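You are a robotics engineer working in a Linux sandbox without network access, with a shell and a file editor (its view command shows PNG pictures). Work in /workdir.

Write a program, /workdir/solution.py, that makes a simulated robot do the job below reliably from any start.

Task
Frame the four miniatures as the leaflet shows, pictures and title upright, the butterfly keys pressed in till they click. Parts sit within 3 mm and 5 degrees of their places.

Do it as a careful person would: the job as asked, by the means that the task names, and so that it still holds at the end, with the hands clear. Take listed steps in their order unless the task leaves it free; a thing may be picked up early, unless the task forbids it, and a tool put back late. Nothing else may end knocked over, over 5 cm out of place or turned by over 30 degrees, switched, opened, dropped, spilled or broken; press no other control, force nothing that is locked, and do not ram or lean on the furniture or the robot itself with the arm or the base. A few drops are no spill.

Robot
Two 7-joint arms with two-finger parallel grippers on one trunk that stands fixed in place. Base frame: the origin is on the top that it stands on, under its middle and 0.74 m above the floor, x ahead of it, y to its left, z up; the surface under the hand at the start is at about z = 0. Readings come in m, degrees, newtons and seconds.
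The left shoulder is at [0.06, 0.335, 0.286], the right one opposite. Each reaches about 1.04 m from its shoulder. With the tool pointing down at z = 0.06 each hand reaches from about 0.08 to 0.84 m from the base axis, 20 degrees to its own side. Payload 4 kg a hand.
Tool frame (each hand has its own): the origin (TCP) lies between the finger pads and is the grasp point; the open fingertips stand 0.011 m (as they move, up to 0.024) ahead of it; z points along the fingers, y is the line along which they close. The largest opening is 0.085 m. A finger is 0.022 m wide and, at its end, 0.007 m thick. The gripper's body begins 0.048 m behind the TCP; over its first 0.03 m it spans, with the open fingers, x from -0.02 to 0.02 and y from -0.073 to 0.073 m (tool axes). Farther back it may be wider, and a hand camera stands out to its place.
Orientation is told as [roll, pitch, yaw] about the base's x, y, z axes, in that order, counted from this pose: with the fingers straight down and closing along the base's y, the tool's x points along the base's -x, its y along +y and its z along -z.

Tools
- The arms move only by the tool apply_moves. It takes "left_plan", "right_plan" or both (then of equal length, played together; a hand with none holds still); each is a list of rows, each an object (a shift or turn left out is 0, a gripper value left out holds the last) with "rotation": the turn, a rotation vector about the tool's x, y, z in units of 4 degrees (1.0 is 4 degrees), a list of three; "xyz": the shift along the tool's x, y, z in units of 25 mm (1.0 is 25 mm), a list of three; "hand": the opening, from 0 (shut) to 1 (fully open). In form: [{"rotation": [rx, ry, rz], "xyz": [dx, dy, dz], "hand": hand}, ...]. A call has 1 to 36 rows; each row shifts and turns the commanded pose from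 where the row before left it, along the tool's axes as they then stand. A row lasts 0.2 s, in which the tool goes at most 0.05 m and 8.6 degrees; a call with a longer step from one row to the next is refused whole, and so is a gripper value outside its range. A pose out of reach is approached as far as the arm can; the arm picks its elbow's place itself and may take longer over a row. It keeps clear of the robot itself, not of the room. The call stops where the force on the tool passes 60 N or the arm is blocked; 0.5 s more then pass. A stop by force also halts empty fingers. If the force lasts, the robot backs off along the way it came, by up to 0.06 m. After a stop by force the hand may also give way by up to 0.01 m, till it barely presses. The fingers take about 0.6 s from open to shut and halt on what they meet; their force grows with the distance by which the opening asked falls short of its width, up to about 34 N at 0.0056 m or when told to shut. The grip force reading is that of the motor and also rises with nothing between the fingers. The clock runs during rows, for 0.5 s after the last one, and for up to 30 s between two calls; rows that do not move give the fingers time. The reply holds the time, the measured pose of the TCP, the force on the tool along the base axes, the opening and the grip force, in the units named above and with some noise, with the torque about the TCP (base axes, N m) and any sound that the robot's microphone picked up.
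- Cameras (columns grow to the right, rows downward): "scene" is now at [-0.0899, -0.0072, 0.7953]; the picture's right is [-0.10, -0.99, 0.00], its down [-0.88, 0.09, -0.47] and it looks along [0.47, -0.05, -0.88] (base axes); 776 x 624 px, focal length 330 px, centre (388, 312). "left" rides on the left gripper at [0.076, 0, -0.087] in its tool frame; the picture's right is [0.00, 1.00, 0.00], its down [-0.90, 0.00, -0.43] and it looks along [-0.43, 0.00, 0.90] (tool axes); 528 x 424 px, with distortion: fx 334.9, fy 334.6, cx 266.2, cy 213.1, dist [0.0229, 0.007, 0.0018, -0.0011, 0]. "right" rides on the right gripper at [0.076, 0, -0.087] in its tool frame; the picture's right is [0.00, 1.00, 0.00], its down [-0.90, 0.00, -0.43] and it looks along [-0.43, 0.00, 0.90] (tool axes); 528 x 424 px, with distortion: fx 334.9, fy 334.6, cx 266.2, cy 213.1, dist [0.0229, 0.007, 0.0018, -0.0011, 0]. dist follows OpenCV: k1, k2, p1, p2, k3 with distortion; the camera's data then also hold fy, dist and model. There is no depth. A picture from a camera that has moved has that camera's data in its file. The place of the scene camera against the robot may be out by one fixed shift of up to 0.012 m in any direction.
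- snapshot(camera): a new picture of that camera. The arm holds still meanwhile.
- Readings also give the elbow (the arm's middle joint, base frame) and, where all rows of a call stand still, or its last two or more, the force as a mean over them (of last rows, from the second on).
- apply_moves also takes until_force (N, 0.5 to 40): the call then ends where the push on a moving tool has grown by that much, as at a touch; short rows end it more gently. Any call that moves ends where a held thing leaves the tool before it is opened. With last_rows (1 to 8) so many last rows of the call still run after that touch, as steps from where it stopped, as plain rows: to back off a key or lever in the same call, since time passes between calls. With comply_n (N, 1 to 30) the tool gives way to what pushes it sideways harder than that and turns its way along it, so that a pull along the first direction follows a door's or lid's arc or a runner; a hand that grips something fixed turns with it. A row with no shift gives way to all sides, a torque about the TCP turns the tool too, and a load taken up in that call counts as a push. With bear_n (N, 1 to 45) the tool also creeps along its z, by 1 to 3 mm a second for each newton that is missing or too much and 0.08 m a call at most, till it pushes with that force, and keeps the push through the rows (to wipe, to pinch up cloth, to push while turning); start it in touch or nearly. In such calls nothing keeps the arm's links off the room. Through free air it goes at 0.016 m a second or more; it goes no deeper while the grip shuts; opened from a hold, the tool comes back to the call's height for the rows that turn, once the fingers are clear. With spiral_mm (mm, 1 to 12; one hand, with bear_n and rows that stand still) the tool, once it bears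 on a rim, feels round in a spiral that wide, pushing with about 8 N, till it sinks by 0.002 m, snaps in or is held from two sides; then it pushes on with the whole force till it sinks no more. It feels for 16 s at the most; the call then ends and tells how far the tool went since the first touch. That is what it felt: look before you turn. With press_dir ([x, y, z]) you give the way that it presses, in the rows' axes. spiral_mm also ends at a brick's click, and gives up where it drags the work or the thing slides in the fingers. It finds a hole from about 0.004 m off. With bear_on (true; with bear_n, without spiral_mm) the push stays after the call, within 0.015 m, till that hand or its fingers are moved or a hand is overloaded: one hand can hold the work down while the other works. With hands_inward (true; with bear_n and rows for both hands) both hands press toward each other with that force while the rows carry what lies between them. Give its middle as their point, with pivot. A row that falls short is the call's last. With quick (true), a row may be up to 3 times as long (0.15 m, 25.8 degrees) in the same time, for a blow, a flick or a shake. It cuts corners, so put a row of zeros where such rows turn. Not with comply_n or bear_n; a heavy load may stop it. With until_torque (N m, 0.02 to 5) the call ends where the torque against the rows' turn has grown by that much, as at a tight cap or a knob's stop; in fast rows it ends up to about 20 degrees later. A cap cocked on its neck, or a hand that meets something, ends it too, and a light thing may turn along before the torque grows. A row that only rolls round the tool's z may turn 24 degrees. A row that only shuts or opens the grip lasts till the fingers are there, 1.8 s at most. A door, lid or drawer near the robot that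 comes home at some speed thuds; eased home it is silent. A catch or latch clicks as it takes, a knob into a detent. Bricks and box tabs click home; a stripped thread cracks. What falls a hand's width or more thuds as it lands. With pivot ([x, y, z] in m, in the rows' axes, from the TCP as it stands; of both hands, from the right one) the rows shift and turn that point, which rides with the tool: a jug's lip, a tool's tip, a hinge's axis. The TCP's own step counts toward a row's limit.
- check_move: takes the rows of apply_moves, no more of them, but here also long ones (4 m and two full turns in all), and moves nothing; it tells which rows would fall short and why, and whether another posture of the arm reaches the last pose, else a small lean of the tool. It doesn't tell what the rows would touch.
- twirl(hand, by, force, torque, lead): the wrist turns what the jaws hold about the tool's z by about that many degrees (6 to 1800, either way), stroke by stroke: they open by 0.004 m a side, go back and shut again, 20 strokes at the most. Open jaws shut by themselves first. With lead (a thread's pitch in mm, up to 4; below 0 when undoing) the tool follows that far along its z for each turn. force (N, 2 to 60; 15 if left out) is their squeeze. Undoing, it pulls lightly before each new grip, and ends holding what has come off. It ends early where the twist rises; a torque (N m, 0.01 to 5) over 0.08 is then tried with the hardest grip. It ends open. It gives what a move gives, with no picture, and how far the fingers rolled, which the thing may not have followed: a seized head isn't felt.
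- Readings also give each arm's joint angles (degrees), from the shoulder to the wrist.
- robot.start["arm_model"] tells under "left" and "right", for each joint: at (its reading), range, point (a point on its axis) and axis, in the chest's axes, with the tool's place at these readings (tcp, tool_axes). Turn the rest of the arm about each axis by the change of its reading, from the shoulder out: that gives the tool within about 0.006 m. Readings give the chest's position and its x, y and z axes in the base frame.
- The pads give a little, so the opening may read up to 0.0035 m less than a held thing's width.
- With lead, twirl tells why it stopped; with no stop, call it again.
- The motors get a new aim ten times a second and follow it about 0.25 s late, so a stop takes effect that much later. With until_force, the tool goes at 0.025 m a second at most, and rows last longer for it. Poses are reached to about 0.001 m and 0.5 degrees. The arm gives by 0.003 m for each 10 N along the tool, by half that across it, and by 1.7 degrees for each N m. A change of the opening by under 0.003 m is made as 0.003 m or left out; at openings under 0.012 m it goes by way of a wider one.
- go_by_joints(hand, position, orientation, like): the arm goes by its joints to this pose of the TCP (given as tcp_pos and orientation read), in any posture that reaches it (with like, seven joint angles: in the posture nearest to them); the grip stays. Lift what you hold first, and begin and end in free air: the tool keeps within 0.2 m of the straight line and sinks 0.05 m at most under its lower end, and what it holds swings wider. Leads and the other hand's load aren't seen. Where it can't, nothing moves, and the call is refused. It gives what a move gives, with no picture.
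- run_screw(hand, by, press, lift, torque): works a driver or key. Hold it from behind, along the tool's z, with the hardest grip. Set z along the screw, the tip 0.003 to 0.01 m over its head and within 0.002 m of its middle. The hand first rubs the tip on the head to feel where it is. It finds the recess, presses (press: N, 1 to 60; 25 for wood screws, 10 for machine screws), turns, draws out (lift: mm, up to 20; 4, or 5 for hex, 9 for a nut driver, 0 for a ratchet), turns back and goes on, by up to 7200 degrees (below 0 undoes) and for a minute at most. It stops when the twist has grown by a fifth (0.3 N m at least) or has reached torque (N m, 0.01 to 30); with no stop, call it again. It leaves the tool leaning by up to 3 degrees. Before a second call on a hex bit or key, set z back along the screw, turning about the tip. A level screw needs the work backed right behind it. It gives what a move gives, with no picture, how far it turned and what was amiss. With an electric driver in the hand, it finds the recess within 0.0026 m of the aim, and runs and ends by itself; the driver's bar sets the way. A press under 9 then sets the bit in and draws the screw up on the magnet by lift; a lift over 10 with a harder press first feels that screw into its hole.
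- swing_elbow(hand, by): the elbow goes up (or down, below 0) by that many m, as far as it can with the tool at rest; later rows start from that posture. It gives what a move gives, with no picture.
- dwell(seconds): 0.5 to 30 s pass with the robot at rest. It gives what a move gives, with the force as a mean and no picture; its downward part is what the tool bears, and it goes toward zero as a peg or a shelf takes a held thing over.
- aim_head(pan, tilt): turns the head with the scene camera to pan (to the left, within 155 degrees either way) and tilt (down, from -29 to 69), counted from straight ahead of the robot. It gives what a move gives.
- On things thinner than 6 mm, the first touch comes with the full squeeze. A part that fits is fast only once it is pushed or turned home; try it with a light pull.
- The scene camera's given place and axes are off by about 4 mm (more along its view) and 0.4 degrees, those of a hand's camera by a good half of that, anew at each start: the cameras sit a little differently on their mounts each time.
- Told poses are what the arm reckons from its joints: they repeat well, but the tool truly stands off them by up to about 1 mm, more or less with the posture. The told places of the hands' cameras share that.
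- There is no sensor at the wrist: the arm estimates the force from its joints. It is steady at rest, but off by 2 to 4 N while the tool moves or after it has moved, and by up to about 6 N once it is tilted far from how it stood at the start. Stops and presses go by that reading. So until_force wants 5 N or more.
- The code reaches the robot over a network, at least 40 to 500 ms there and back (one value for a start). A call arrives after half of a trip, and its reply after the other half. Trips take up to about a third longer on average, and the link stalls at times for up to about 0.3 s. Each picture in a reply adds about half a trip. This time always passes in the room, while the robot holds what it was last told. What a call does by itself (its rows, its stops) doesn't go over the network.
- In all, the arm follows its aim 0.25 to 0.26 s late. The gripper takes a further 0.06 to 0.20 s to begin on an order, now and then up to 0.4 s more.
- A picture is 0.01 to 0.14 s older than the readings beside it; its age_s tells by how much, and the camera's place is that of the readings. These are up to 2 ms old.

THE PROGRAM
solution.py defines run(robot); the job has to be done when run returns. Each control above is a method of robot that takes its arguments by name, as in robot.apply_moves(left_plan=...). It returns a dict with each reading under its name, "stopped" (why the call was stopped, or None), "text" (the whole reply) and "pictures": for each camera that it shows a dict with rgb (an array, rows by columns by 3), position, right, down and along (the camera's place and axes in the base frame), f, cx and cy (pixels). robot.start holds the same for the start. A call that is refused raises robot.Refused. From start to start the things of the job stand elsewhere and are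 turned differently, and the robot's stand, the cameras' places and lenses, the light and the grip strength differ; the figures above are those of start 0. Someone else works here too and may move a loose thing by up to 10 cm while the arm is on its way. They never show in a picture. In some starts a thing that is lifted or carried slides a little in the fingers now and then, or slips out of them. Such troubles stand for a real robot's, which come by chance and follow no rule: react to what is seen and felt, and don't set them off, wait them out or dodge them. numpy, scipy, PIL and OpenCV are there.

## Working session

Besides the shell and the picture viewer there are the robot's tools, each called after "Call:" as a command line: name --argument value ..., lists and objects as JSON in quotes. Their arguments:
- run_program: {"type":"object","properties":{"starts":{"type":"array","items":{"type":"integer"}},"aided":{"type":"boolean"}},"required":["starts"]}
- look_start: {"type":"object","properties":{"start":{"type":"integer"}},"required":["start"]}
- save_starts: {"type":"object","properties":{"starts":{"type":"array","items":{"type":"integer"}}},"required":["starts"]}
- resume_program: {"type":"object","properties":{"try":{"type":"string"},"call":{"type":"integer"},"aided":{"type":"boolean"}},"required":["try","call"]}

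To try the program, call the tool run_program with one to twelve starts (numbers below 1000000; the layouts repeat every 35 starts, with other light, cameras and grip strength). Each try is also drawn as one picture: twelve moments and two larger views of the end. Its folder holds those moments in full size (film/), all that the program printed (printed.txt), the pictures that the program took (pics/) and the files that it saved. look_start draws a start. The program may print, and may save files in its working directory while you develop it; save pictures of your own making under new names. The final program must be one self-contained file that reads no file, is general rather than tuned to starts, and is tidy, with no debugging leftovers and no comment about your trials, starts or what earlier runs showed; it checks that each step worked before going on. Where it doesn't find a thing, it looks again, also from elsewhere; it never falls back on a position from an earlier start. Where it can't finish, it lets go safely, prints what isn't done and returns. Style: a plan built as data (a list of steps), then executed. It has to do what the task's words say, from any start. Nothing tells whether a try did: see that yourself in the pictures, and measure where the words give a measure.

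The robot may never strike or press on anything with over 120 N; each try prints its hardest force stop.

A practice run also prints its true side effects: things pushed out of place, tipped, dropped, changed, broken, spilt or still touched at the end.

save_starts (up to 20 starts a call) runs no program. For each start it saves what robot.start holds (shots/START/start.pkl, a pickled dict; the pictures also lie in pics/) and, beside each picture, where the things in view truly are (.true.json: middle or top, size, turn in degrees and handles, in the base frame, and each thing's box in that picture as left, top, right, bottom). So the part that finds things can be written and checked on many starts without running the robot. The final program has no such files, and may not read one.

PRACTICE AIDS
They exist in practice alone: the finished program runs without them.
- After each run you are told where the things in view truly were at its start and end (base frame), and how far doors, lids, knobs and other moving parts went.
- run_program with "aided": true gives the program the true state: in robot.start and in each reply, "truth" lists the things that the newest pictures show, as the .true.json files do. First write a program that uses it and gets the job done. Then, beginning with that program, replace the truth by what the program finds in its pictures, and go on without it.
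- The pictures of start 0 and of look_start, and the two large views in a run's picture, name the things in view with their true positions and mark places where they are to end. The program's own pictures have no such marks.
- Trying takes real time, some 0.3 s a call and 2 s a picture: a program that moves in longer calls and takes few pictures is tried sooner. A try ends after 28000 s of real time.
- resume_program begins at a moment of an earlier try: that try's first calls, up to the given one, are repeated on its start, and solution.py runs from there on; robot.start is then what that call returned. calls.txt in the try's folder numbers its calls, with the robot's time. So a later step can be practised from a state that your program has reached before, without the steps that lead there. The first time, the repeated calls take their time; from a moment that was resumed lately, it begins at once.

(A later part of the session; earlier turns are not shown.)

```bash
cd /workdir && cat parts/a_geometry.py && cat parts/d_arms.py && cat /tmp/flip.py
```

```text
"""Frames the four miniatures: pictures, mouldings, butterfly keys and title plate.

Lengths are in mm and angles in degrees; a pose is a 4 x 4 matrix in the robot's base frame.
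A part's own frame has its origin under its middle, x along its length and y towards the top
of its picture or title.  The board's frame has its origin on the middle of the frame back and
y towards the leaflet; the bench's frame lies straight under it.
"""
import contextlib
import functools
import itertools
import math
from dataclasses import dataclass, replace

import cv2
import numpy as np
from scipy.optimize import least_squares, linear_sum_assignment
from scipy.sparse.csgraph import dijkstra
from scipy.spatial.transform import Rotation


# ---------------------------------------------------------------- poses

def pose(x=0.0, y=0.0, z=0.0, roll=0.0, pitch=0.0, yaw=0.0):
    sr, sp, sy = (math.sin(math.radians(a)) for a in (roll, pitch, yaw))
    cr, cp, cy = (math.cos(math.radians(a)) for a in (roll, pitch, yaw))
    return np.array([[cy * cp, cy * sp * sr - sy * cr, cy * sp * cr + sy * sr, x],
                     [sy * cp, sy * sp * sr + cy * cr, sy * sp * cr - cy * sr, y],
                     [-sp, cp * sr, cp * cr, z],
                     [0.0, 0.0, 0.0, 1.0]])


def inv(T):
    out = np.eye(4)
    out[:3, :3] = T[:3, :3].T
    out[:3, 3] = -T[:3, :3].T @ T[:3, 3]
    return out


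def carry(T, points):
    return np.asarray(points, float) @ T[:3, :3].T + T[:3, 3]


def raised(T, height):
    return pose(z=height) @ T


def quarter_turns(T):
    return [T @ pose(yaw=turn) for turn in (0, 90, 180, 270)]


def yaw_of(T):
    return math.degrees(math.atan2(T[1, 0], T[0, 0]))


def lean_of(T):
    return math.degrees(math.acos(np.clip(T[2, 2], -1, 1)))


def turn_between(A, B):
    """The rotation vector, in A's axes, that takes A's orientation to B's."""
    return np.degrees(Rotation.from_matrix(A[:3, :3].T @ B[:3, :3]).as_rotvec())


def apart(A, B):
    """Distance and angle between two poses."""
    return np.linalg.norm(A[:3, 3] - B[:3, 3]), np.linalg.norm(turn_between(A, B))


def between(A, B, share):
    out = np.eye(4)
    out[:3, :3] = A[:3, :3] @ Rotation.from_rotvec(np.radians(turn_between(A, B)) * share).as_matrix()
    out[:3, 3] = A[:3, 3] + (B[:3, 3] - A[:3, 3]) * share
    return out


def nearest_on(path, point):
    """The pose on a chain of poses that lies nearest to a point."""
    poses = [between(A, B, share) for A, B in zip(path, path[1:]) for share in np.linspace(0, 1, 13)]
    return min(poses, key=lambda T: math.dist(T[:3, 3], point))


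def box(xs, ys, zs):
    return np.array(list(itertools.product(xs, ys, zs)), float)


def rectangle(length, width):
    return np.array([(-1, -1), (1, -1), (1, 1), (-1, 1)]) * (length / 2, width / 2)


# ---------------------------------------------------------------- the arms

HANDS = ('left', 'right')
SIDE = {'left': 1, 'right': -1}
JOINT_SIGNS = {'left': np.array([-1, 1, 1, 1, 1, 1, 1]), 'right': np.array([1, 1, -1, 1, -1, 1, -1])}
UPPER_ARM, FOREARM, WRIST_TO_TCP = 420.8, 314.4, 309.5
JOINT_LOW = np.array([-165, 5, -165, 13, -165, 8, -165])
JOINT_HIGH = np.array([110, 120, 165, 141, 165, 112, 165])    # the first limit keeps an arm in front of the mast
SWIVELS = (20, 0, 40, -20, 60, -40)
# Stops tried beside a blocked way: how far above it, and which share of the way towards the frame.
DETOURS = ((8, 0), (60, 0), (8, 0.4), (140, 0), (60, 0.7), (240, 0), (140, 0.7), (330, 0.3), (200, 0.4), (200, 1))
# Stops beside the frame, on the board's axes.
ROUND_THE_FRAME = [point for point in itertools.product((-165, 0, 165), repeat=2) if any(point)]
DOWN = pose(pitch=180)
FULL_OPENING = 85.0
SAFE_HEIGHT = 54.0


def shoulder(hand):
    return np.array([60.0, 330.0 * SIDE[hand], 286.0])


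def fingertip(opening):
    """How far the fingertips stand ahead of the TCP."""
    return float(np.interp(opening, (0, 14, 32, 42, 56, 68, 85), (23.6, 24.1, 23.1, 22.0, 19.6, 16.5, 10.7)))


def finger_solids(opening):
    """The corners of both fingers' pads, backings and links in the tool's frame."""
    tip, inner = fingertip(opening), opening / 2
    blocks = ((11, 0, 7, tip - 38, tip), (8, 7, 13, tip - 38, tip - 4),
              (15, 0, 25, -60, tip - 32), (20, 8, 75, -65, tip - 50))
    return [box((-reach, reach), (side * (inner + near), side * (inner + far)), (back, front))
            for side in (1, -1) for reach, near, far, back, front in blocks]


def bend(turn, lean):
    return pose(pitch=lean, yaw=turn)[:3, :3]


def arm_at(hand, joints):
    """The elbow's place and the tool's pose at these joint angles."""
    a = joints * JOINT_SIGNS[hand]
    upper = bend(a[0], a[1])
    fore = upper @ bend(a[2], a[3])
    elbow = shoulder(hand) + UPPER_ARM * upper[:, 2]
    T = np.eye(4)
    T[:3, :3] = fore @ bend(a[4], a[5]) @ bend(a[6] + 180, 0)
    T[:3, 3] = elbow + FOREARM * fore[:, 2] + WRIST_TO_TCP * T[:3, 2]
    return elbow, T


def joints_for(hand, T, swivel):
    """The joint angles for a tool pose with the elbow swung outward by `swivel`, or None."""
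    reach = T[:3, 3] - WRIST_TO_TCP * T[:3, 2] - shoulder(hand)
    length = np.linalg.norm(reach)
    if not 200 < length < UPPER_ARM + FOREARM:
        return None
    axis = reach / length
    up = np.array([0, 0, 1]) - axis * axis[2]
    up /= np.linalg.norm(up)
    outward = SIDE[hand] * np.array([-axis[1], axis[0], 0]) / np.hypot(axis[0], axis[1])
    ahead = (UPPER_ARM ** 2 - FOREARM ** 2 + length ** 2) / (2 * length)
    swing = math.radians(swivel)
    elbow = axis * ahead + math.sqrt(UPPER_ARM ** 2 - ahead ** 2) * (up * math.cos(swing) + outward * math.sin(swing))
    angles, axes = [], np.eye(3)
    for link in (elbow, reach - elbow, T[:3, 2]):
        x, y, z = axes.T @ link
        angles += [math.degrees(math.atan2(y, x)), math.degrees(math.atan2(math.hypot(x, y), z))]
        axes = axes @ bend(*angles[-2:])
    x, y, _ = axes.T @ -T[:3, 0]
    joints = np.array(angles + [math.degrees(math.atan2(y, x))]) * JOINT_SIGNS[hand]
    return joints if np.all((joints >= JOINT_LOW) & (joints <= JOINT_HIGH)) else None


def balls_between(a, b, radius):
    count = max(2, math.ceil(math.dist(a, b) / radius) + 1)
    return np.column_stack([np.linspace(a, b, count), np.full(count, radius)])


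def moved_balls(T, balls):
    return np.column_stack([carry(T, balls[:, :3]), balls[:, 3]])


def lowest(T, balls):
    return (moved_balls(T, balls) @ (0, 0, 1, -1)).min()


def hand_balls(opening):
    """Balls (x, y, z, radius) in the tool's frame that cover the hand, its camera and the wrist."""
    tip, inner = fingertip(opening), opening / 2
    halves = [(0, inner + 5, tip - 10, 12), (0, inner + 9, tip - 34, 17),
              (0, 42 + inner / 5, -52, 23), (42, 22, -152, 30)]
    return np.array([(x, side * y, z, radius) for x, y, z, radius in halves for side in (1, -1)]
                    + [(0, 0, -65, 30), (0, 0, -105, 42), (76, 0, -98, 28), (45, 0, -120, 25)]
                    + [(0, 0, z, 47) for z in (-155, -205, -255, -305)])


def arm_balls(hand, elbow, T, tool_balls):
    """Balls round the tool, then round the forearm and the outer part of the upper arm."""
    wrist = T[:3, 3] - WRIST_TO_TCP * T[:3, 2]
    return np.vstack([moved_balls(T, tool_balls), balls_between(wrist, elbow, 50),
                      balls_between(elbow, (elbow + 2 * shoulder(hand)) / 3, 52)])


MAST_FOOT = box((-60, 55), (-35, 35), (0, 125))
# The camera mast, then the arms' fixed lower ends.
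TRUNK = np.vstack([balls_between((0, 0, 10), (0, 0, 70), 50), balls_between((-85, 0, 105), (48, 0, 105), 28),
                   balls_between((-10, 0, 115), (-100, 0, 770), 34), [(-95, 0, 800, 70)]]
                  + [balls for x, y, z in map(shoulder, HANDS)
                     for balls in (balls_between((x, y, 10), (x, y, 220), 50), [(x, y, z, 68)])])


def outside(*beyond):
    """The distance from a solid, given how far beyond each of its faces a point lies."""
    return np.linalg.norm(np.maximum(beyond, 0), axis=0)


class Room:
    """What an arm has to keep clear of while the other one waits."""

    def __init__(self, board, leaflet):
        self.board, self.leaflet = board, leaflet
        self.robot = dict.fromkeys(HANDS, TRUNK)
        self.parked = {hand: self.parking(hand) for hand in HANDS}

    @property
    def bench(self):
        return raised(self.board, -BOARD.height)

    def mind(self, waiting):
        """From now on each arm keeps clear of the other one at these joint angles."""
        for hand, idle in zip(HANDS, HANDS[::-1]):
            elbow, T = arm_at(idle, waiting[idle])
            self.robot[hand] = np.vstack([TRUNK, arm_balls(idle, elbow, T, hand_balls(FULL_OPENING))])

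    def parking(self, hand):
        """The pose and joint angles in which an arm waits: high, and as far out at its own side as there is room."""
        roomy = hand_balls(FULL_OPENING) + (0, 0, 0, 20)
        for outward in range(70, -21, -10):
            T = pose(*shoulder(hand)[:2], yaw=outward * SIDE[hand]) @ pose(390, 0, 370, yaw=180) @ DOWN
            if self.clearance(hand, joints_for(hand, T, 0), roomy) > 15:
                break
        return T, joints_for(hand, T, 0)

    def clearance(self, hand, joints, tool_balls, shift=0.0):
        elbow, T = arm_at(hand, joints)
        T[:3, 3] += shift
        balls = arm_balls(hand, elbow, T, tool_balls)
        centres, fixed = balls[:, :3], self.robot[hand]
        gaps = [(np.linalg.norm(centres[:, None] - fixed[:, :3], axis=2) - fixed[:, 3]).min(axis=1)]
        # Towards the shoulder the upper arm bulges, and there it is low enough to meet the leaflet.
        bulge = np.interp(np.linalg.norm(centres - shoulder(hand), axis=1), (140, 280), (42, 0))
        x, y, z = carry(inv(self.leaflet), centres).T
        gaps.append(outside(abs(x) - 210, 0.47 * z - 0.88 * (y + 12), z - 265) - bulge)
        x, y, z = carry(inv(self.board), centres).T
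        # What stands at the bench's ends and in its back corners, the wall behind it and the pinboard on that.
        gaps += [outside(670 - abs(x), z - 270), outside(530 - abs(x), 270 - y, z - 220),
                 outside(440 - y), outside(420 - y, 390 - z)]
        return (np.min(gaps, axis=0) - balls[:, 3]).min()

    def posture(self, hand, poses, tool_balls):
        """The cost and the joint angles at the first pose of the best way to reach all these poses."""
        best = (math.inf, None)
        for rank, swivel in enumerate(SWIVELS):
            cost, found = 0.5 * rank, []
            for T in poses:
                joints = joints_for(hand, T, swivel) if cost < best[0] else None
                gap = -1 if joints is None else self.clearance(hand, joints, tool_balls)
                if gap < 2:
                    break
                slack = np.minimum(joints - JOINT_LOW, JOINT_HIGH - joints) / (25, 8, 25, 12, 25, 10, 25)
                cost += 4 * max(0, 1 - gap / 25) + 1.5 * np.maximum(0, 1 - slack).sum()
                found.append(joints)
            if len(found) == len(poses) and cost < best[0]:
                best = (cost, found[0])
        return best

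    def off_middle(self, T):
        """How far the fingertips stand from the middle of the frame, along its sides."""
        return abs(carry(inv(self.board) @ T, (0, 0, 24))[:2]).max()

    def passable(self, hand, start, goal, tool_balls, skirt):
        """Whether the arm can turn its joints evenly from one (pose, joints) to another."""
        (A, from_joints), (B, to_joints) = start, goal
        berth = min(125, self.off_middle(A) - 8, self.off_middle(B) - 8) if skirt else 0
        error = A[:3, 3] - arm_at(hand, from_joints)[1][:3, 3]
        floor = min(SAFE_HEIGHT, lowest(A, tool_balls) - 3, lowest(B, tool_balls) - 3)
        room = min(12, *(self.clearance(hand, q, tool_balls, e) - 3 for q, e in ((from_joints, error), (to_joints, 0))))
        for share in np.linspace(0, 1, 4 + int(abs(to_joints - from_joints).max() / 8))[1:-1]:
            joints, shift = from_joints + (to_joints - from_joints) * share, error * (1 - share)
            T = pose(*shift) @ arm_at(hand, joints)[1]
            if (lowest(T, tool_balls) < floor or T[2, 3] < min(A[2, 3], B[2, 3]) - 30 or self.off_middle(T) < berth
                    or math.dist(T[:3, 3], A[:3, 3] + (B[:3, 3] - A[:3, 3]) * share) > 140
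                    or self.clearance(hand, joints, tool_balls, shift) < room):
                return False
        return True

    def detours(self, hand, start, goal, tool_balls, lift, skirt):
        """Yields free stops (pose, joints) above and beside the direct way, or round the frame."""
        aims = [(8, 1, point) for point in ROUND_THE_FRAME] if skirt else [(*way, (0, 0)) for way in DETOURS]
        for share, (rise, pull, point) in itertools.product((0.5, 0.25, 0.75, 0, 1), aims):
            direct = start[1] + (goal[1] - start[1]) * share
            T = arm_at(hand, direct)[1]
            T[2, 3] = between(start[0], goal[0], share)[2, 3] + rise + lift
            T[:2, 3] += (carry(self.board, (*point, 0))[:2] - T[:2, 3]) * pull
            options = [joints for joints in (joints_for(hand, T, swivel) for swivel in SWIVELS) if joints is not None]
            for joints in sorted(options, key=lambda joints: abs(joints - direct).sum()):
                if self.clearance(hand, joints, tool_balls) > 15:
                    yield T, joints
                    break

    def route(self, hand, start, goal, tool_balls, lift, trail, skirt):
        """The stops (pose, joints) on a short free way to the goal, or None.

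        `lift` asks for a detour that high; the way may also lead back over the stops in `trail`.  With
        `skirt` it leads round the frame, so that nothing can fall into that."""
        passable = functools.partial(self.passable, hand, tool_balls=tool_balls, skirt=skirt)
        if not lift and passable(start, goal):
            return [goal]
        trail = [(T, joints) for T, joints in trail if abs(joints - start[1]).max() > 12
                 and lowest(T, tool_balls) > SAFE_HEIGHT and self.clearance(hand, joints, tool_balls) > 5]
        stops, free = [start, goal, *self.detours(hand, start, goal, tool_balls, lift, skirt), *trail], set()
        angles = np.array([joints for _, joints in stops])
        lengths = np.linalg.norm(angles[:, None] - angles, axis=2) + 60
        blocked = (0, 1)
        while blocked:
            lengths[blocked] = np.inf
            before, way = dijkstra(lengths, indices=0, return_predecessors=True)[1], [1]
            while way[0] > 0:
                way.insert(0, before[way[0]])
            if way[0] < 0:
                return None
            legs = list(zip(way, way[1:]))
            blocked = next(((a, b) for a, b in legs if (a, b) not in free and not passable(stops[a], stops[b])), None)
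            free.update(legs[:legs.index(blocked)] if blocked else ())
        return [stops[index] for index in way[1:]]


"""Planner only: face-down miniatures dropped between their start and their seat."""
import sys; sys.path.insert(0,'/workdir/dev')
from fuzz import *
from multiprocessing import Pool
def one(s):
    rng=random.Random(s); out=[]; worst=0
    for rep in range(4):
        B,L,parts=layout(s); place=PICTURES[rep]
        job=make(B,L,parts); job.filled=PLACES[:PLACES.index(place)]
        for f in job.filled:
            c=job.candidates(f)
            if c: job.loose.remove(rng.choice(c))
        c=job.candidates(place)
        if not c: continue
        part=c[0]
        for _ in range(80):
            p=part.pose[:2,3]+((B@place.seat)[:2,3]-part.pose[:2,3])*rng.random()+(rng.gauss(0,25),rng.gauss(0,25)); T=pose(*p,yaw=rng.uniform(-45,45))
            if free(B,L,job.loose,part,T): break
        else: continue
        ways=WAYS_TO_LIE[place.kind.name]; part.pose=T; part.kind=ways[1]; story=[]; a=job.arms
        try:
            for _ in range(8):
                t=time.time(); g=job.plan_grasp(part,place); k=part.kind; worst=max(worst,time.time()-t)
                if g is None: raise Trouble('no grasp')
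                a.use(g.hand); grip=g.on(part); a.travel(grip@pose(*k.look),g.joints,hand_balls(85),'look'); a.jump(grip); job.loose.remove(part)
                balls=np.vstack([hand_balls(g.width),load_balls(k,g.tool)])
                if g.stopover is None: break
                above=raised(g.stopover@g.tool,SAFE_HEIGHT+6); q=a.room.posture(a.hand,[above,g.stopover@g.tool],balls)[1]
                if q is None: raise Trouble('stopover unreachable')
                a.travel(above,q,balls,'stopover'); a.jump(g.stopover@g.tool)
                if lean_of(g.stopover)>5: k=ways[0]; story.append('r%.0f'%g.cost)
                else: story.append('m%.0f'%g.cost)
                part=Part(k,pose(*g.stopover[:2,3],yaw=yaw_of(g.stopover))); job.loose.append(part)
            else: raise Trouble('endless')
            out.append(' '.join(story))
        except Trouble as e: out.append(('!!',vec(inv(B)@T)[[0,1,5]].round().tolist(),story,str(e)))
    return s,round(worst,1),out
if __name__=='__main__':
    with Pool(2) as P:
        for r in P.imap(one,[int(x) for x in sys.argv[1:]] or range(32)): print(*r,flush=True)
```

```bash
cd /workdir && cat dev/util.py | head -80; cat /tmp/near.py; cat parts/c_vision.py
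```

```text
import sys,json,pickle,glob,os,time
sys.path.insert(0,'/workdir/dev')
import numpy as np,cv2
np.set_printoptions(precision=2,suppress=True,linewidth=200)
import src as S
from src import *
def loadpic(f):
    p=json.load(open(f[:-4]+'.json')); p['rgb']=cv2.imread(f)[...,::-1].copy(); return p
def vec(T):
    return np.r_[T[:3,3],Rotation.from_matrix(T[:3,:3]).as_euler('xyz',degrees=True)]
def truth(s):
    T={}
    for f in glob.glob(f'/workdir/shots/{s}/pics/*.true.json'):
        for t in json.load(open(f))['things']: T[(t['name'],tuple(t['centre']))]=t
    return list(T.values())
def tpose(t):
    return pose(t['centre'][0]*1000,t['centre'][1]*1000,t['foot_top_z'][0]*1000,yaw=t['yaw']+(45 if 'key' in t['name'] else 0))
def overlay(view,items,scale=2,crop=None):
    im=cv2.resize(view.image[...,::-1].astype(np.uint8),None,fx=scale,fy=scale,interpolation=cv2.INTER_CUBIC)
    m=cv2.resize(view.free,None,fx=scale,fy=scale,interpolation=cv2.INTER_NEAREST)
    cs,_=cv2.findContours(m,cv2.RETR_LIST,cv2.CHAIN_APPROX_SIMPLE); cv2.drawContours(im,cs,-1,(255,0,255),1)
    for shape,T,col in items:
        P,_,w=shape.edges(carry(inv(T),view.pose[:3,3]))
        for p in (view.project(carry(T,P))+.5)*scale-.5: cv2.circle(im,(int(round(p[0])),int(round(p[1]))),1 if scale>1 else 0,col,-1)
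    if crop is not None:
        (x,y),r=crop; x=int(x*scale);y=int(y*scale); r=int(r*scale)
        im=cv2.copyMakeBorder(im,r,r,r,r,0)[max(y,0):max(y,0)+2*r,max(x,0):max(x,0)+2*r]
    return im
def montage(ims,cols,f='/tmp/m.png'):
    h=max(i.shape[0] for i in ims); w=max(i.shape[1] for i in ims)
    W=np.zeros((h*((len(ims)+cols-1)//cols),w*cols,3),np.uint8)
    for i,im in enumerate(ims): W[h*(i//cols):h*(i//cols)+im.shape[0],w*(i%cols):w*(i%cols)+im.shape[1]]=im
    cv2.imwrite(f,W)
def mkshape(spec):
    if isinstance(spec,str): return getattr(S,spec)
    if isinstance(spec,tuple): return Round(*spec[1])
    return Group((mkshape(m),T) for m,T in spec)
class Run:
    """A try's folder: its calls, pictures (by hook call number) and fits."""
    def __init__(s,name):
        s.dir='/workdir/runs/'+name; s.log=pickle.load(open(s.dir+'/log.pkl','rb')); s.fits=pickle.load(open(s.dir+'/fits.pkl','rb'))
        snaps=[(n,kw['camera']) for n,name,kw,r in s.log if name=='snapshot']
        files=sorted(f for f in glob.glob(s.dir+'/pics/*.png') if not os.path.basename(f).startswith('000'))
        files.sort(key=lambda f:int(os.path.basename(f).split('_')[0]))
        s.file=dict(zip([n for n,c in snaps][::-1],files[::-1]))
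    def view(s,fit):
        v=View(loadpic(s.file[fit['n']]),fit['cam']); v.free=np.unpackbits(fit['free'])[:v.free.size].reshape(v.free.shape).copy(); return v
    def reading(s,n):
        return [r for m,name,kw,r in s.log if m<=n and isinstance(r,dict) and 'left_tcp_pos' in r][-1]
    def tool(s,n):
        h=[kw['camera'] for m,name,kw,r in s.log if m==n][0]; r=s.reading(n)
        return pose(*(1000*np.array(r[h+'_tcp_pos'])),*r[h+'_orientation'])@DOWN
def crops(R,items,r=70,scale=3,cols=4,f='/tmp/m.png'):
    """items: (call n, base point or None)"""
    ims=[]
    for n,pt in items:
        fs=[q for q in R.fits if n in q['ns']]
        v=View(loadpic(R.file[n]),fs[0]['cams'][fs[0]['ns'].index(n)] if fs else told_pose(loadpic(R.file[n])))
        c=v.project(np.array([pt],float))[0] if pt is not None else (264,212)
        im=overlay(v,[],scale,(c,r)).copy(); cv2.putText(im,str(n),(4,18),0,0.6,(255,255,255),2); ims.append(im)
    if f: montage(ims,cols,f)
    return ims
def truths(R,n,name):
    r=[r for m,nm,kw,r in R.log if m==n][0]
    return [(t['centre'],t['yaw'],t['tilt'],t['foot_top_z']) for t in r.get('truth',[]) if name in t['name']]
def kind_of(t):
    n=t['name']
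    if 'key' in n: return S.KEYS
    if 'plate' in n: return S.TITLE
    if 'mould' in n: return S.MOULDINGS
    for c,k in S.MINIATURES.items():
        if 'mini' in n and c in n: return k
def pictures(names,who=None):
    """(run, n, view, truth list) for each hand picture that has a fit."""
    for name in names:
        R=Run(name); done=set(); L={n:(nm,kw,r) for n,nm,kw,r in R.log}
        for f in R.fits:
            if f['n'] in done or L[f['n']][1].get('camera') not in('left','right') or (who and f['who'] not in who): continue
            done.add(f['n']); yield R,f['n'],R.view(f),L[f['n']][2].get('truth',[]),f['who']
import sys; sys.path.insert(0,'/workdir/dev')
from util import *
def near(run,pt,n0,n1):
    fs=sorted(glob.glob(f'/workdir/runs/{run}/pics/*.png'),key=lambda f:int(os.path.basename(f).split('_')[0]))
    out=[]
    for f in fs:
        n=int(os.path.basename(f).split('_')[0])
        if n<n0 or 'scene' in f or n>n1: continue
        p=json.load(open(f[:-4]+'.json')); T=told_pose(p); q=carry(inv(T),[pt])[0]
        if q[2]>0 and abs(q[0]/q[2])<0.6 and -0.5<q[1]/q[2]<0.3: out.append((n,f,np.linalg.norm(q)))
    return out
def crop(f,pt,r,scale):
    p=loadpic(f); v=View(p,told_pose(p)); im=overlay(v,[],scale,(v.project(np.array([pt],float))[0],r)).copy(); cv2.putText(im,os.path.basename(f),(4,18),0,0.6,(255,255,255),2); return im
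if __name__=='__main__':
    a=sorted(near('031_start8124',(510,25,12),125,400),key=lambda x:x[2])[:4]; b=sorted(near('031_start34',(418,-135,24),215,700),key=lambda x:x[2])[:4]
    print(a,b)
    montage([crop(f,(510,25,12),80,2) for n,f,d in a]+[crop(f,(418,-135,24),40,4) for n,f,d in b],4)
# ---------------------------------------------------------------- seeing

def told_pose(picture):
    T = pose(*(1000 * np.array(picture['position'])))
    T[:3, :3] = Rotation.from_matrix(np.array([picture['right'], picture['down'], picture['along']]).T).as_matrix()
    return T


class View:
    """One picture and the pose of the camera that took it."""

    def __init__(self, picture, camera):
        self.pose = camera
        self.focal = np.array([picture['f'], picture.get('fy', picture['f'])])
        self.centre = np.array([picture['cx'], picture['cy']])
        self.dist = picture.get('dist', (0, 0, 0, 0, 0))
        self.image = np.asarray(picture['rgb'], np.float32)
        self.free = np.zeros(self.image.shape[:2], np.uint8)
        self.free[3:-3, 3:-3] = 1
        red, green, blue = np.moveaxis(np.log(cv2.GaussianBlur(self.image, (0, 0), 0.7) + 4), 2, 0)
        tones = np.dstack([red - green, blue - green, green])
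        self.tones = tones - self.bench_tone(tones[::4, ::4].reshape(-1, 3))

    @staticmethod
    def bench_tone(tones):
        """The commonest greenish colour in the picture."""
        greenness = -tones[:, 0] - tones[:, 1]
        tones = tones[(greenness > 0.2) & (greenness < 0.62) & (tones[:, 2] > 4.0)]
        if len(tones) < 50:
            return np.array([-0.14, -0.2, 5.0], np.float32)
        counts, a, b = np.histogram2d(tones[:, 0], tones[:, 1], bins=50, range=[(-0.6, 0.4), (-0.7, 0.3)])
        i, j = np.unravel_index(cv2.GaussianBlur(counts, (0, 0), 1).argmax(), counts.shape)
        near = np.hypot(tones[:, 0] - a[i] - 0.01, tones[:, 1] - b[j] - 0.01) < 0.06
        return np.median(tones[near], axis=0)

    def pixels(self, points):
        """Where points given in the camera's frame show."""
        depth = np.maximum(points[..., 2], 1.0)
        x, y = np.clip(points[..., 0] / depth, -3, 3), np.clip(points[..., 1] / depth, -3, 3)
        k1, k2, p1, p2, k3 = self.dist
        r2 = x * x + y * y
        gain = 1 + r2 * (k1 + r2 * (k2 + r2 * k3))
        return np.stack([x * gain + 2 * p1 * x * y + p2 * (r2 + 2 * x * x),
                         y * gain + 2 * p2 * x * y + p1 * (r2 + 2 * y * y)], axis=-1) * self.focal + self.centre

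    def project(self, points):
        return self.pixels(carry(inv(self.pose), points))

    @staticmethod
    def sample(image, pixels, mode=cv2.INTER_LINEAR):
        grid = pixels.astype(np.float32)
        if grid.ndim == 2:
            return cv2.remap(image, grid[None], None, mode)[0]
        return cv2.remap(image, grid, None, mode)

    def shows(self, pixels):
        return self.sample(self.free, pixels, cv2.INTER_NEAREST) > 0

    def hide(self, points, margin=3):
        """Marks what the convex hull of these points covers as not to be used."""
        points = carry(inv(self.pose), points)
        ahead = points[abs(points[:, :2]).max(axis=1) < 3 * points[:, 2]]
        if len(ahead):
            hull = cv2.convexHull(self.pixels(ahead).round().astype(np.int32))
            cv2.fillConvexPoly(self.free, hull, 0)
            cv2.polylines(self.free, [hull], True, 0, 2 * margin)

    def overlap(self, points, corners):
        """The share of these points that show within the outline of a solid with these corners."""
        hull = cv2.convexHull(self.project(corners).astype(np.float32))
        return np.mean([cv2.pointPolygonTest(hull, (x, y), False) > 0 for x, y in self.project(points)])

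    def coloured(self, colour, pixels):
        """How well the picture has this colour at these pixels, from 0 to 1."""
        tones = self.sample(self.tones, pixels)
        inside = [np.minimum(tones - low, high - tones).min(axis=-1)
                  for low, high in np.swapaxes(COLOURS[colour], 1, 2)]
        return np.clip(np.max(inside, axis=0) / 0.08 + 0.5, 0, 1)

    def brightness(self, T, xs, ys, z):
        """The picture's brightness on a grid in the frame T; rows follow ys."""
        grid = box(xs, ys, [z]).reshape(len(xs), len(ys), 3).swapaxes(0, 1)
        return self.sample(self.image, self.project(carry(T, grid))).mean(axis=-1)

    def trace(self, shape, T, reach):
        """Finds the edges of a shape with pose T in the camera's frame, up to `reach` pixels off."""
        points, along, weight = shape.edges(inv(T)[:3, 3])
        at = self.pixels(carry(T, points))
        tangent = self.pixels(carry(T, points + 0.1 * along)) - at
        tangent /= np.linalg.norm(tangent, axis=1, keepdims=True) + 1e-9
        normal = tangent[:, ::-1] * (1, -1)
        keep = self.shows(at)
        if not keep.any():
            return points[keep], normal[keep], at[keep], weight[keep], weight[keep], 0.0
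        seen = weight[keep].sum() / weight.sum()
        points, weight, at, tangent, normal = (v[keep] for v in (points, weight, at, tangent, normal))
        offsets = np.arange(-reach - 1, reach + 1.1, 0.5)
        line = at[:, None] + offsets[:, None] * normal[:, None]
        profile = sum(self.sample(self.image, line + s * tangent[:, None], cv2.INTER_CUBIC) for s in (-1, 0, 1)) / 3
        slope = np.sqrt(((profile[:, 2:] - profile[:, :-2]) ** 2).mean(axis=2))
        before, middle, after = slope[:, :-2], slope[:, 1:-1], slope[:, 2:]
        offsets = offsets[2:-2]
        peaks = np.where((middle >= before) & (middle > after), middle, 0)
        rows = np.arange(len(points))
        best = np.argmax(np.sqrt(peaks) * np.exp(-0.5 * (offsets / reach) ** 2), axis=1)
        before, middle, after = before[rows, best], middle[rows, best], after[rows, best]
        curvature = np.minimum(before - 2 * middle + after, -1e-6)
        shift = offsets[best] + np.clip(0.25 * (before - after) / curvature, -0.25, 0.25)
        contrast = peaks[rows, best] / (profile.mean(axis=(1, 2)) + 30)
        return points, normal, at + shift[:, None] * normal, weight, np.clip((contrast - 0.02) / 0.04, 0, 1), seen


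@dataclass
class Sighting:
    pose: np.ndarray
    support: float = 0.0    # share of the visible edges that the picture has
    seen: float = 0.0       # share of the edges that is visible


def fit_edges(views, shape, guess, sigma, x):
    """Moves the shape by x = (shift, turn), expected within `sigma` of zero, onto its edges."""
    starts = [inv(view.pose) @ guess for view in views]
    for reach in (4, 2.5, 1.5, 1.5):
        traces = [view.trace(shape, start @ pose(*x), reach) for view, start in zip(views, starts)]
        weight, strength = (np.concatenate([trace[i] for trace in traces]) for i in (3, 4))
        if len(weight) < 8:
            return Sighting(guess)

        def misses(x):
            return np.concatenate([((view.pixels(carry(start @ pose(*x), points)) - found) * normal).sum(axis=1)
                                   for view, start, (points, normal, found, *_) in zip(views, starts, traces)])

        miss = misses(x)
        slopes = np.column_stack([(misses(x + 0.01 * step) - miss) / 0.01 for step in np.eye(6)])
        change = np.zeros(6)
        for scale in (reach, reach / 2, reach / 3, reach / 3):
            w = 200 * weight / weight.sum() * strength / (1 + ((miss + slopes @ change) / scale) ** 2) ** 2
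            change = np.linalg.solve(slopes.T @ (slopes * w[:, None]) + np.diag(sigma ** -2),
                                     -slopes.T @ (miss * w) - x / sigma ** 2)
        x = x + change
    support = (weight * strength * np.exp(-0.5 * (misses(x) / 0.7) ** 2)).sum() / weight.sum()
    return Sighting(guess @ pose(*x), support, np.mean([trace[5] for trace in traces]))


# How far a fit may stray from its guess: shifts along, then turns about, x, y and z.
LYING = (20, 20, 0.05, 0.02, 0.02, 20)
ASKEW = (20, 20, 15, 15, 15, 20)


def refine(views, shape, guess, sigma=LYING, rings=(2,), heights=(0,)):
    """The best edge fit that is found from the guess and from rings of starts round it."""
    shifts = [(0, 0)] + [(radius * math.cos(a), radius * math.sin(a)) for radius in rings
                         for a in np.linspace(0, 2 * math.pi, max(6, round(1.5 * radius)), endpoint=False)]
    fits = [fit_edges(views, shape, guess, np.array(sigma, float), np.array([x, y, z, 0, 0, 0.0]))
            for x, y in shifts for z in heights]
    return max(fits, key=lambda sighting: sighting.support)


def colour_share(view, prism, colour, T):
    pixels = view.project(carry(T, prism.face))
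    shown = view.shows(pixels)
    return float(view.coloured(colour, pixels)[shown].mean()) if shown.any() else 0.0


def weakest_side(view, prism, T):
    """The support that the picture gives to the least supported visible side of a prism."""
    local = inv(view.pose) @ T
    points, normal, found, weight, strength, _ = view.trace(prism, local, 2)
    misses = ((view.pixels(carry(local, points)) - found) * normal).sum(axis=1)
    agreement = strength * np.exp(-0.5 * misses ** 2)
    across = points[:, :2] / prism.half
    side = np.argmax(np.hstack([across, -across]), axis=1)
    return min((np.average(agreement[side == i], weights=weight[side == i])
                for i in range(4) if (side == i).sum() > 3), default=0)


def stencil(prism, yaw, step, size):
    """What the top of a prism looks like to `sweep`: edge directions, its face and a ring round it."""
    T, out = pose(yaw=yaw), np.zeros((size, size, 4), np.float32)
    cells = np.round(carry(T, prism.points)[:, :2] / step).astype(int) + size // 2
    normal = prism.outward @ T[:3, :3].T
    angle = 2 * np.arctan2(normal[:, 1], normal[:, 0])
    np.add.at(out, (cells[:, 1], cells[:, 0], 0), np.cos(angle) / len(cells))
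    np.add.at(out, (cells[:, 1], cells[:, 0], 1), np.sin(angle) / len(cells))
    ring = (prism.points + 14 * prism.outward)[prism.exposed]
    for channel, points in ((2, prism.face), (3, ring)):
        cells = np.round(carry(T, points)[:, :2] / step).astype(int) + size // 2
        np.add.at(out, (cells[:, 1], cells[:, 0], channel), 1 / len(cells))
    return out


def sweep(view, prism, colour, middle, half, step, yaws, count=1):
    """The likeliest poses, with scores, of a prism that lies within `half` of the pose `middle`, turned by `yaws`."""
    pad = math.ceil((prism.radius + 15) / step)
    xs, ys = (step * np.arange(-reach - pad, reach + pad + 1) for reach in np.round(np.divide(half, step)))
    pixels = view.project(carry(middle, np.dstack([*np.meshgrid(xs, ys), np.full((len(ys), len(xs)), prism.height)])))
    shown = view.shows(pixels)
    image = np.log(view.sample(cv2.GaussianBlur(view.image, (0, 0), 0.8), pixels) + 20)
    gx, gy = (cv2.Sobel(image, cv2.CV_32F, i, 1 - i) / 8 for i in (1, 0))
    scale = shown / ((gx * gx + gy * gy).sum(axis=2) + 0.06 ** 2)
    tint = view.coloured(colour, pixels) * shown
    features = np.dstack([(gx * gx - gy * gy).sum(axis=2) * scale, 2 * (gx * gy).sum(axis=2) * scale,
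                          0.7 * tint, -0.5 * tint]).astype(np.float32)
    scores = np.array([cv2.matchTemplate(features, stencil(prism, yaw, step, 2 * pad + 1), cv2.TM_CCORR)
                       for yaw in yaws])
    scores *= cv2.dilate(tint, np.ones((9, 9)))[pad:-pad, pad:-pad] > 0.5
    found = []
    for _ in range(count):
        k, j, i = np.unravel_index(scores.argmax(), scores.shape)
        T = pose(xs[i + pad], ys[j + pad], yaw=yaws[k])
        found.append((float(scores[k, j, i]), middle @ T))
        taken = np.zeros(scores.shape[1:], np.uint8)
        hull = cv2.convexHull(((carry(T, prism.corners)[:, :2] - (xs[pad], ys[pad])) / step).round().astype(np.int32))
        cv2.fillConvexPoly(taken, hull, 1)
        cv2.polylines(taken, [hull], True, 1, round(2 * (prism.half.min() + 4) / step))
        scores[:, taken > 0] = -1
    return found
```

```bash
cd /workdir && ls runs/032_start226 runs/032_start226/pics | tail -50; grep -n ">>" runs/032_start226/log.txt | head -60; cat dev/hooks.py
```

```text
316_left.json
316_left.png
318_left.json
318_left.png
320_left.json
320_left.png
322_left.json
322_left.png
324_left.json
324_left.png
327_left.json
327_left.png
329_left.json
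329_left.png
331_left.json
331_left.png
333_left.json
333_left.png
335_left.json
335_left.png
337_left.json
337_left.png
339_left.json
339_left.png
341_left.json
341_left.png
343_left.json
343_left.png
345_left.json
345_left.png
348_left.json
348_left.png
350_left.json
350_left.png
352_left.json
352_left.png
354_left.json
354_left.png
356_left.json
356_left.png
358_left.json
358_left.png
360_left.json
360_left.png
362_left.json
362_left.png
364_left.json
364_left.png
366_left.json
366_left.png
82:>> laid yellow miniature MINIATURE True [259.92, 430.74, 0.0, 0.0, 0.0, 0.0] False
96:>> laid yellow miniature MINIATURE True [254.28, 430.74, 0.0, 0.0, 0.0, 90.0] False
97:>> upset yellow miniature [254.0, 431.0, 30.0, 110.0, 0.0, 90.0]
125:>> fit the yellow miniature: there is no free way for the arm
127:>> fit the yellow miniature: the yellow miniature slipped out of the fingers
157:>> laid yellow miniature MINIATURE False [214.92, 430.75, 0.0, 0.0, 0.0, 0.0] False
233:>> upset: there is no free way for the arm
240:>> laid blue miniature MINIATURE True [439.93, 510.72, 0.0, 0.0, 0.0, 180.0] False
285:>> upset: the blue miniature slipped out of the fingers
509:>> upset: no blue miniature is to be found within reach
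512:>> Not done: upset; fit the blue miniature; fit the pinned moulding; fit the right moulding; fit the top moulding; fit the left moulding; fit the top right key; press the top right key; fit the top left key; press the top left key; fit the bottom left key; press the bottom left key; fit the bottom right key; press the bottom right key; fit the title plate; look over the frame
# ======== development hooks (not part of the final program)
import pickle as _pickle, time as _time, traceback as _tb, builtins as _bi, sys as _sys
_LOG=[]; _TXT=[]
def _vec(T): return np.round(np.r_[T[:3,3],Rotation.from_matrix(T[:3,:3]).as_euler('xyz',degrees=True)],2).tolist()
def _log(*a): _TXT.append(' '.join(str(x) for x in a))
def print(*a): _log('>>',*a); _bi.print(*a)
class _Rec:
    def __init__(s,robot): s._r=robot; s.start=robot.start; s.Refused=robot.Refused; s.n=0; s.keep('start',{},robot.start)
    def keep(s,name,kw,r):
        r=dict(r); r['pictures']={k:{a:b for a,b in p.items() if a!='rgb'} for k,p in (r.get('pictures') or {}).items()}; _LOG.append((s.n,name,kw,r))
    def __getattr__(s,name):
        def call(**kw):
            s.n+=1; t=_time.time()
            if s.n>750: raise RuntimeError('too many calls')
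            try: r=getattr(s._r,name)(**kw)
            except s._r.Refused as e:
                _LOG.append((s.n,name,kw,str(e))); _log(s.n,name,'REFUSED',e); raise
            s.keep(name,kw,r)
            h=kw.get('hand') or ('left' if 'left_plan' in kw else 'right')
            if 'time_s' in r and name!='snapshot':
                extra={k:v for k,v in r.items() if not k.startswith(('left','right','chest','head','time','text','pictures','truth','stopped'))}
                opt={k:v for k,v in kw.items() if k in('until_force','bear_n','spiral_mm')}
                _log(s.n,name[:5],h[0],opt or '','t',r['time_s'],np.round(np.array(r[h+'_tcp_pos'])*1000,1).tolist(),r[h+'_orientation'],'F',r[h+'_wrist_force'],'w',round(r[h+'_grip_width']*1000,1),r[h+'_finger_force'],np.round(r[h+'_joint angles']).astype(int).tolist(),(r['stopped'] or '').replace('the force on the tool changed by as much as was asked; the commanded pose now lies on the row\'s line, as far along as the tool got','touch'),extra or '')
            else: _log(s.n,name,kw.get('camera',''))
            return r
        return call
_refine=refine
_vinit=View.__init__
def _vi(s,*a,**k): _vinit(s,*a,**k); s.n=_LOG[-1][0]
View.__init__=_vi
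_NAMES={id(v):k for k,v in list(globals().items()) if isinstance(v,(Prism,Round))}
_NAMES.update({id(IN_HAND[MOULDING]):'MOULDING',id(IN_HAND[KEY]):'KEY'})
def _spec(s):
    return _NAMES.get(id(s)) or ([(_spec(m),T) for m,T in s.members] if isinstance(s,Group) else ('round',s.rings))
_SEEN=[]
def _who():
    f=_sys._getframe(2)
    return f.f_code.co_qualname.split('.<locals>')[0].split('.')[-1]
def refine(views,shape,guess,*a,**k):
    view=views[-1]; s=_refine(views,shape,guess,*a,**k); _SEEN.append(dict(n=view.n,cam=view.pose,free=np.packbits(view.free),shape=_spec(shape),guess=guess,args=a,kw=k,pose=s.pose,support=s.support,seen=s.seen,who=_who(),ns=[v.n for v in views],cams=[v.pose for v in views]))
    if _SEEN[-1]['who']!='held_pose': _log('     fit',_SEEN[-1]['who'],_NAMES.get(id(shape),'group'),_vec(s.pose),'d',_vec(inv(guess)@s.pose),'sup %.2f seen %.2f'%(s.support,s.seen))
    return s
_held=held_pose
def held_pose(view,kind,expected,tool):
    s=_held(view,kind,expected,tool); _log('     fit held',kind.name,_vec(s.pose),'d',_vec(inv(expected)@s.pose),'sup %.2f seen %.2f'%(s.support,s.seen)); return s
_run=run
def run(robot):
    t=_time.time(); rec=_Rec(robot)
    try: _run(rec)
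    except Exception: _log(_tb.format_exc()); print('CRASH',repr(_sys.exc_info()[1]),[(f.lineno,f.name) for f in _tb.extract_tb(_sys.exc_info()[2])][-4:])
    finally:
        last=[r for _,_,_,r in _LOG if isinstance(r,dict) and 'time_s' in r][-1]
        _bi.print('calls',rec.n,'sim',last['time_s'],'real',round(_time.time()-t))
        open('log.txt','w').write('\n'.join(_TXT)+'\n'); _pickle.dump(_LOG,open('log.pkl','wb')); _pickle.dump(_SEEN,open('fits.pkl','wb'))
```

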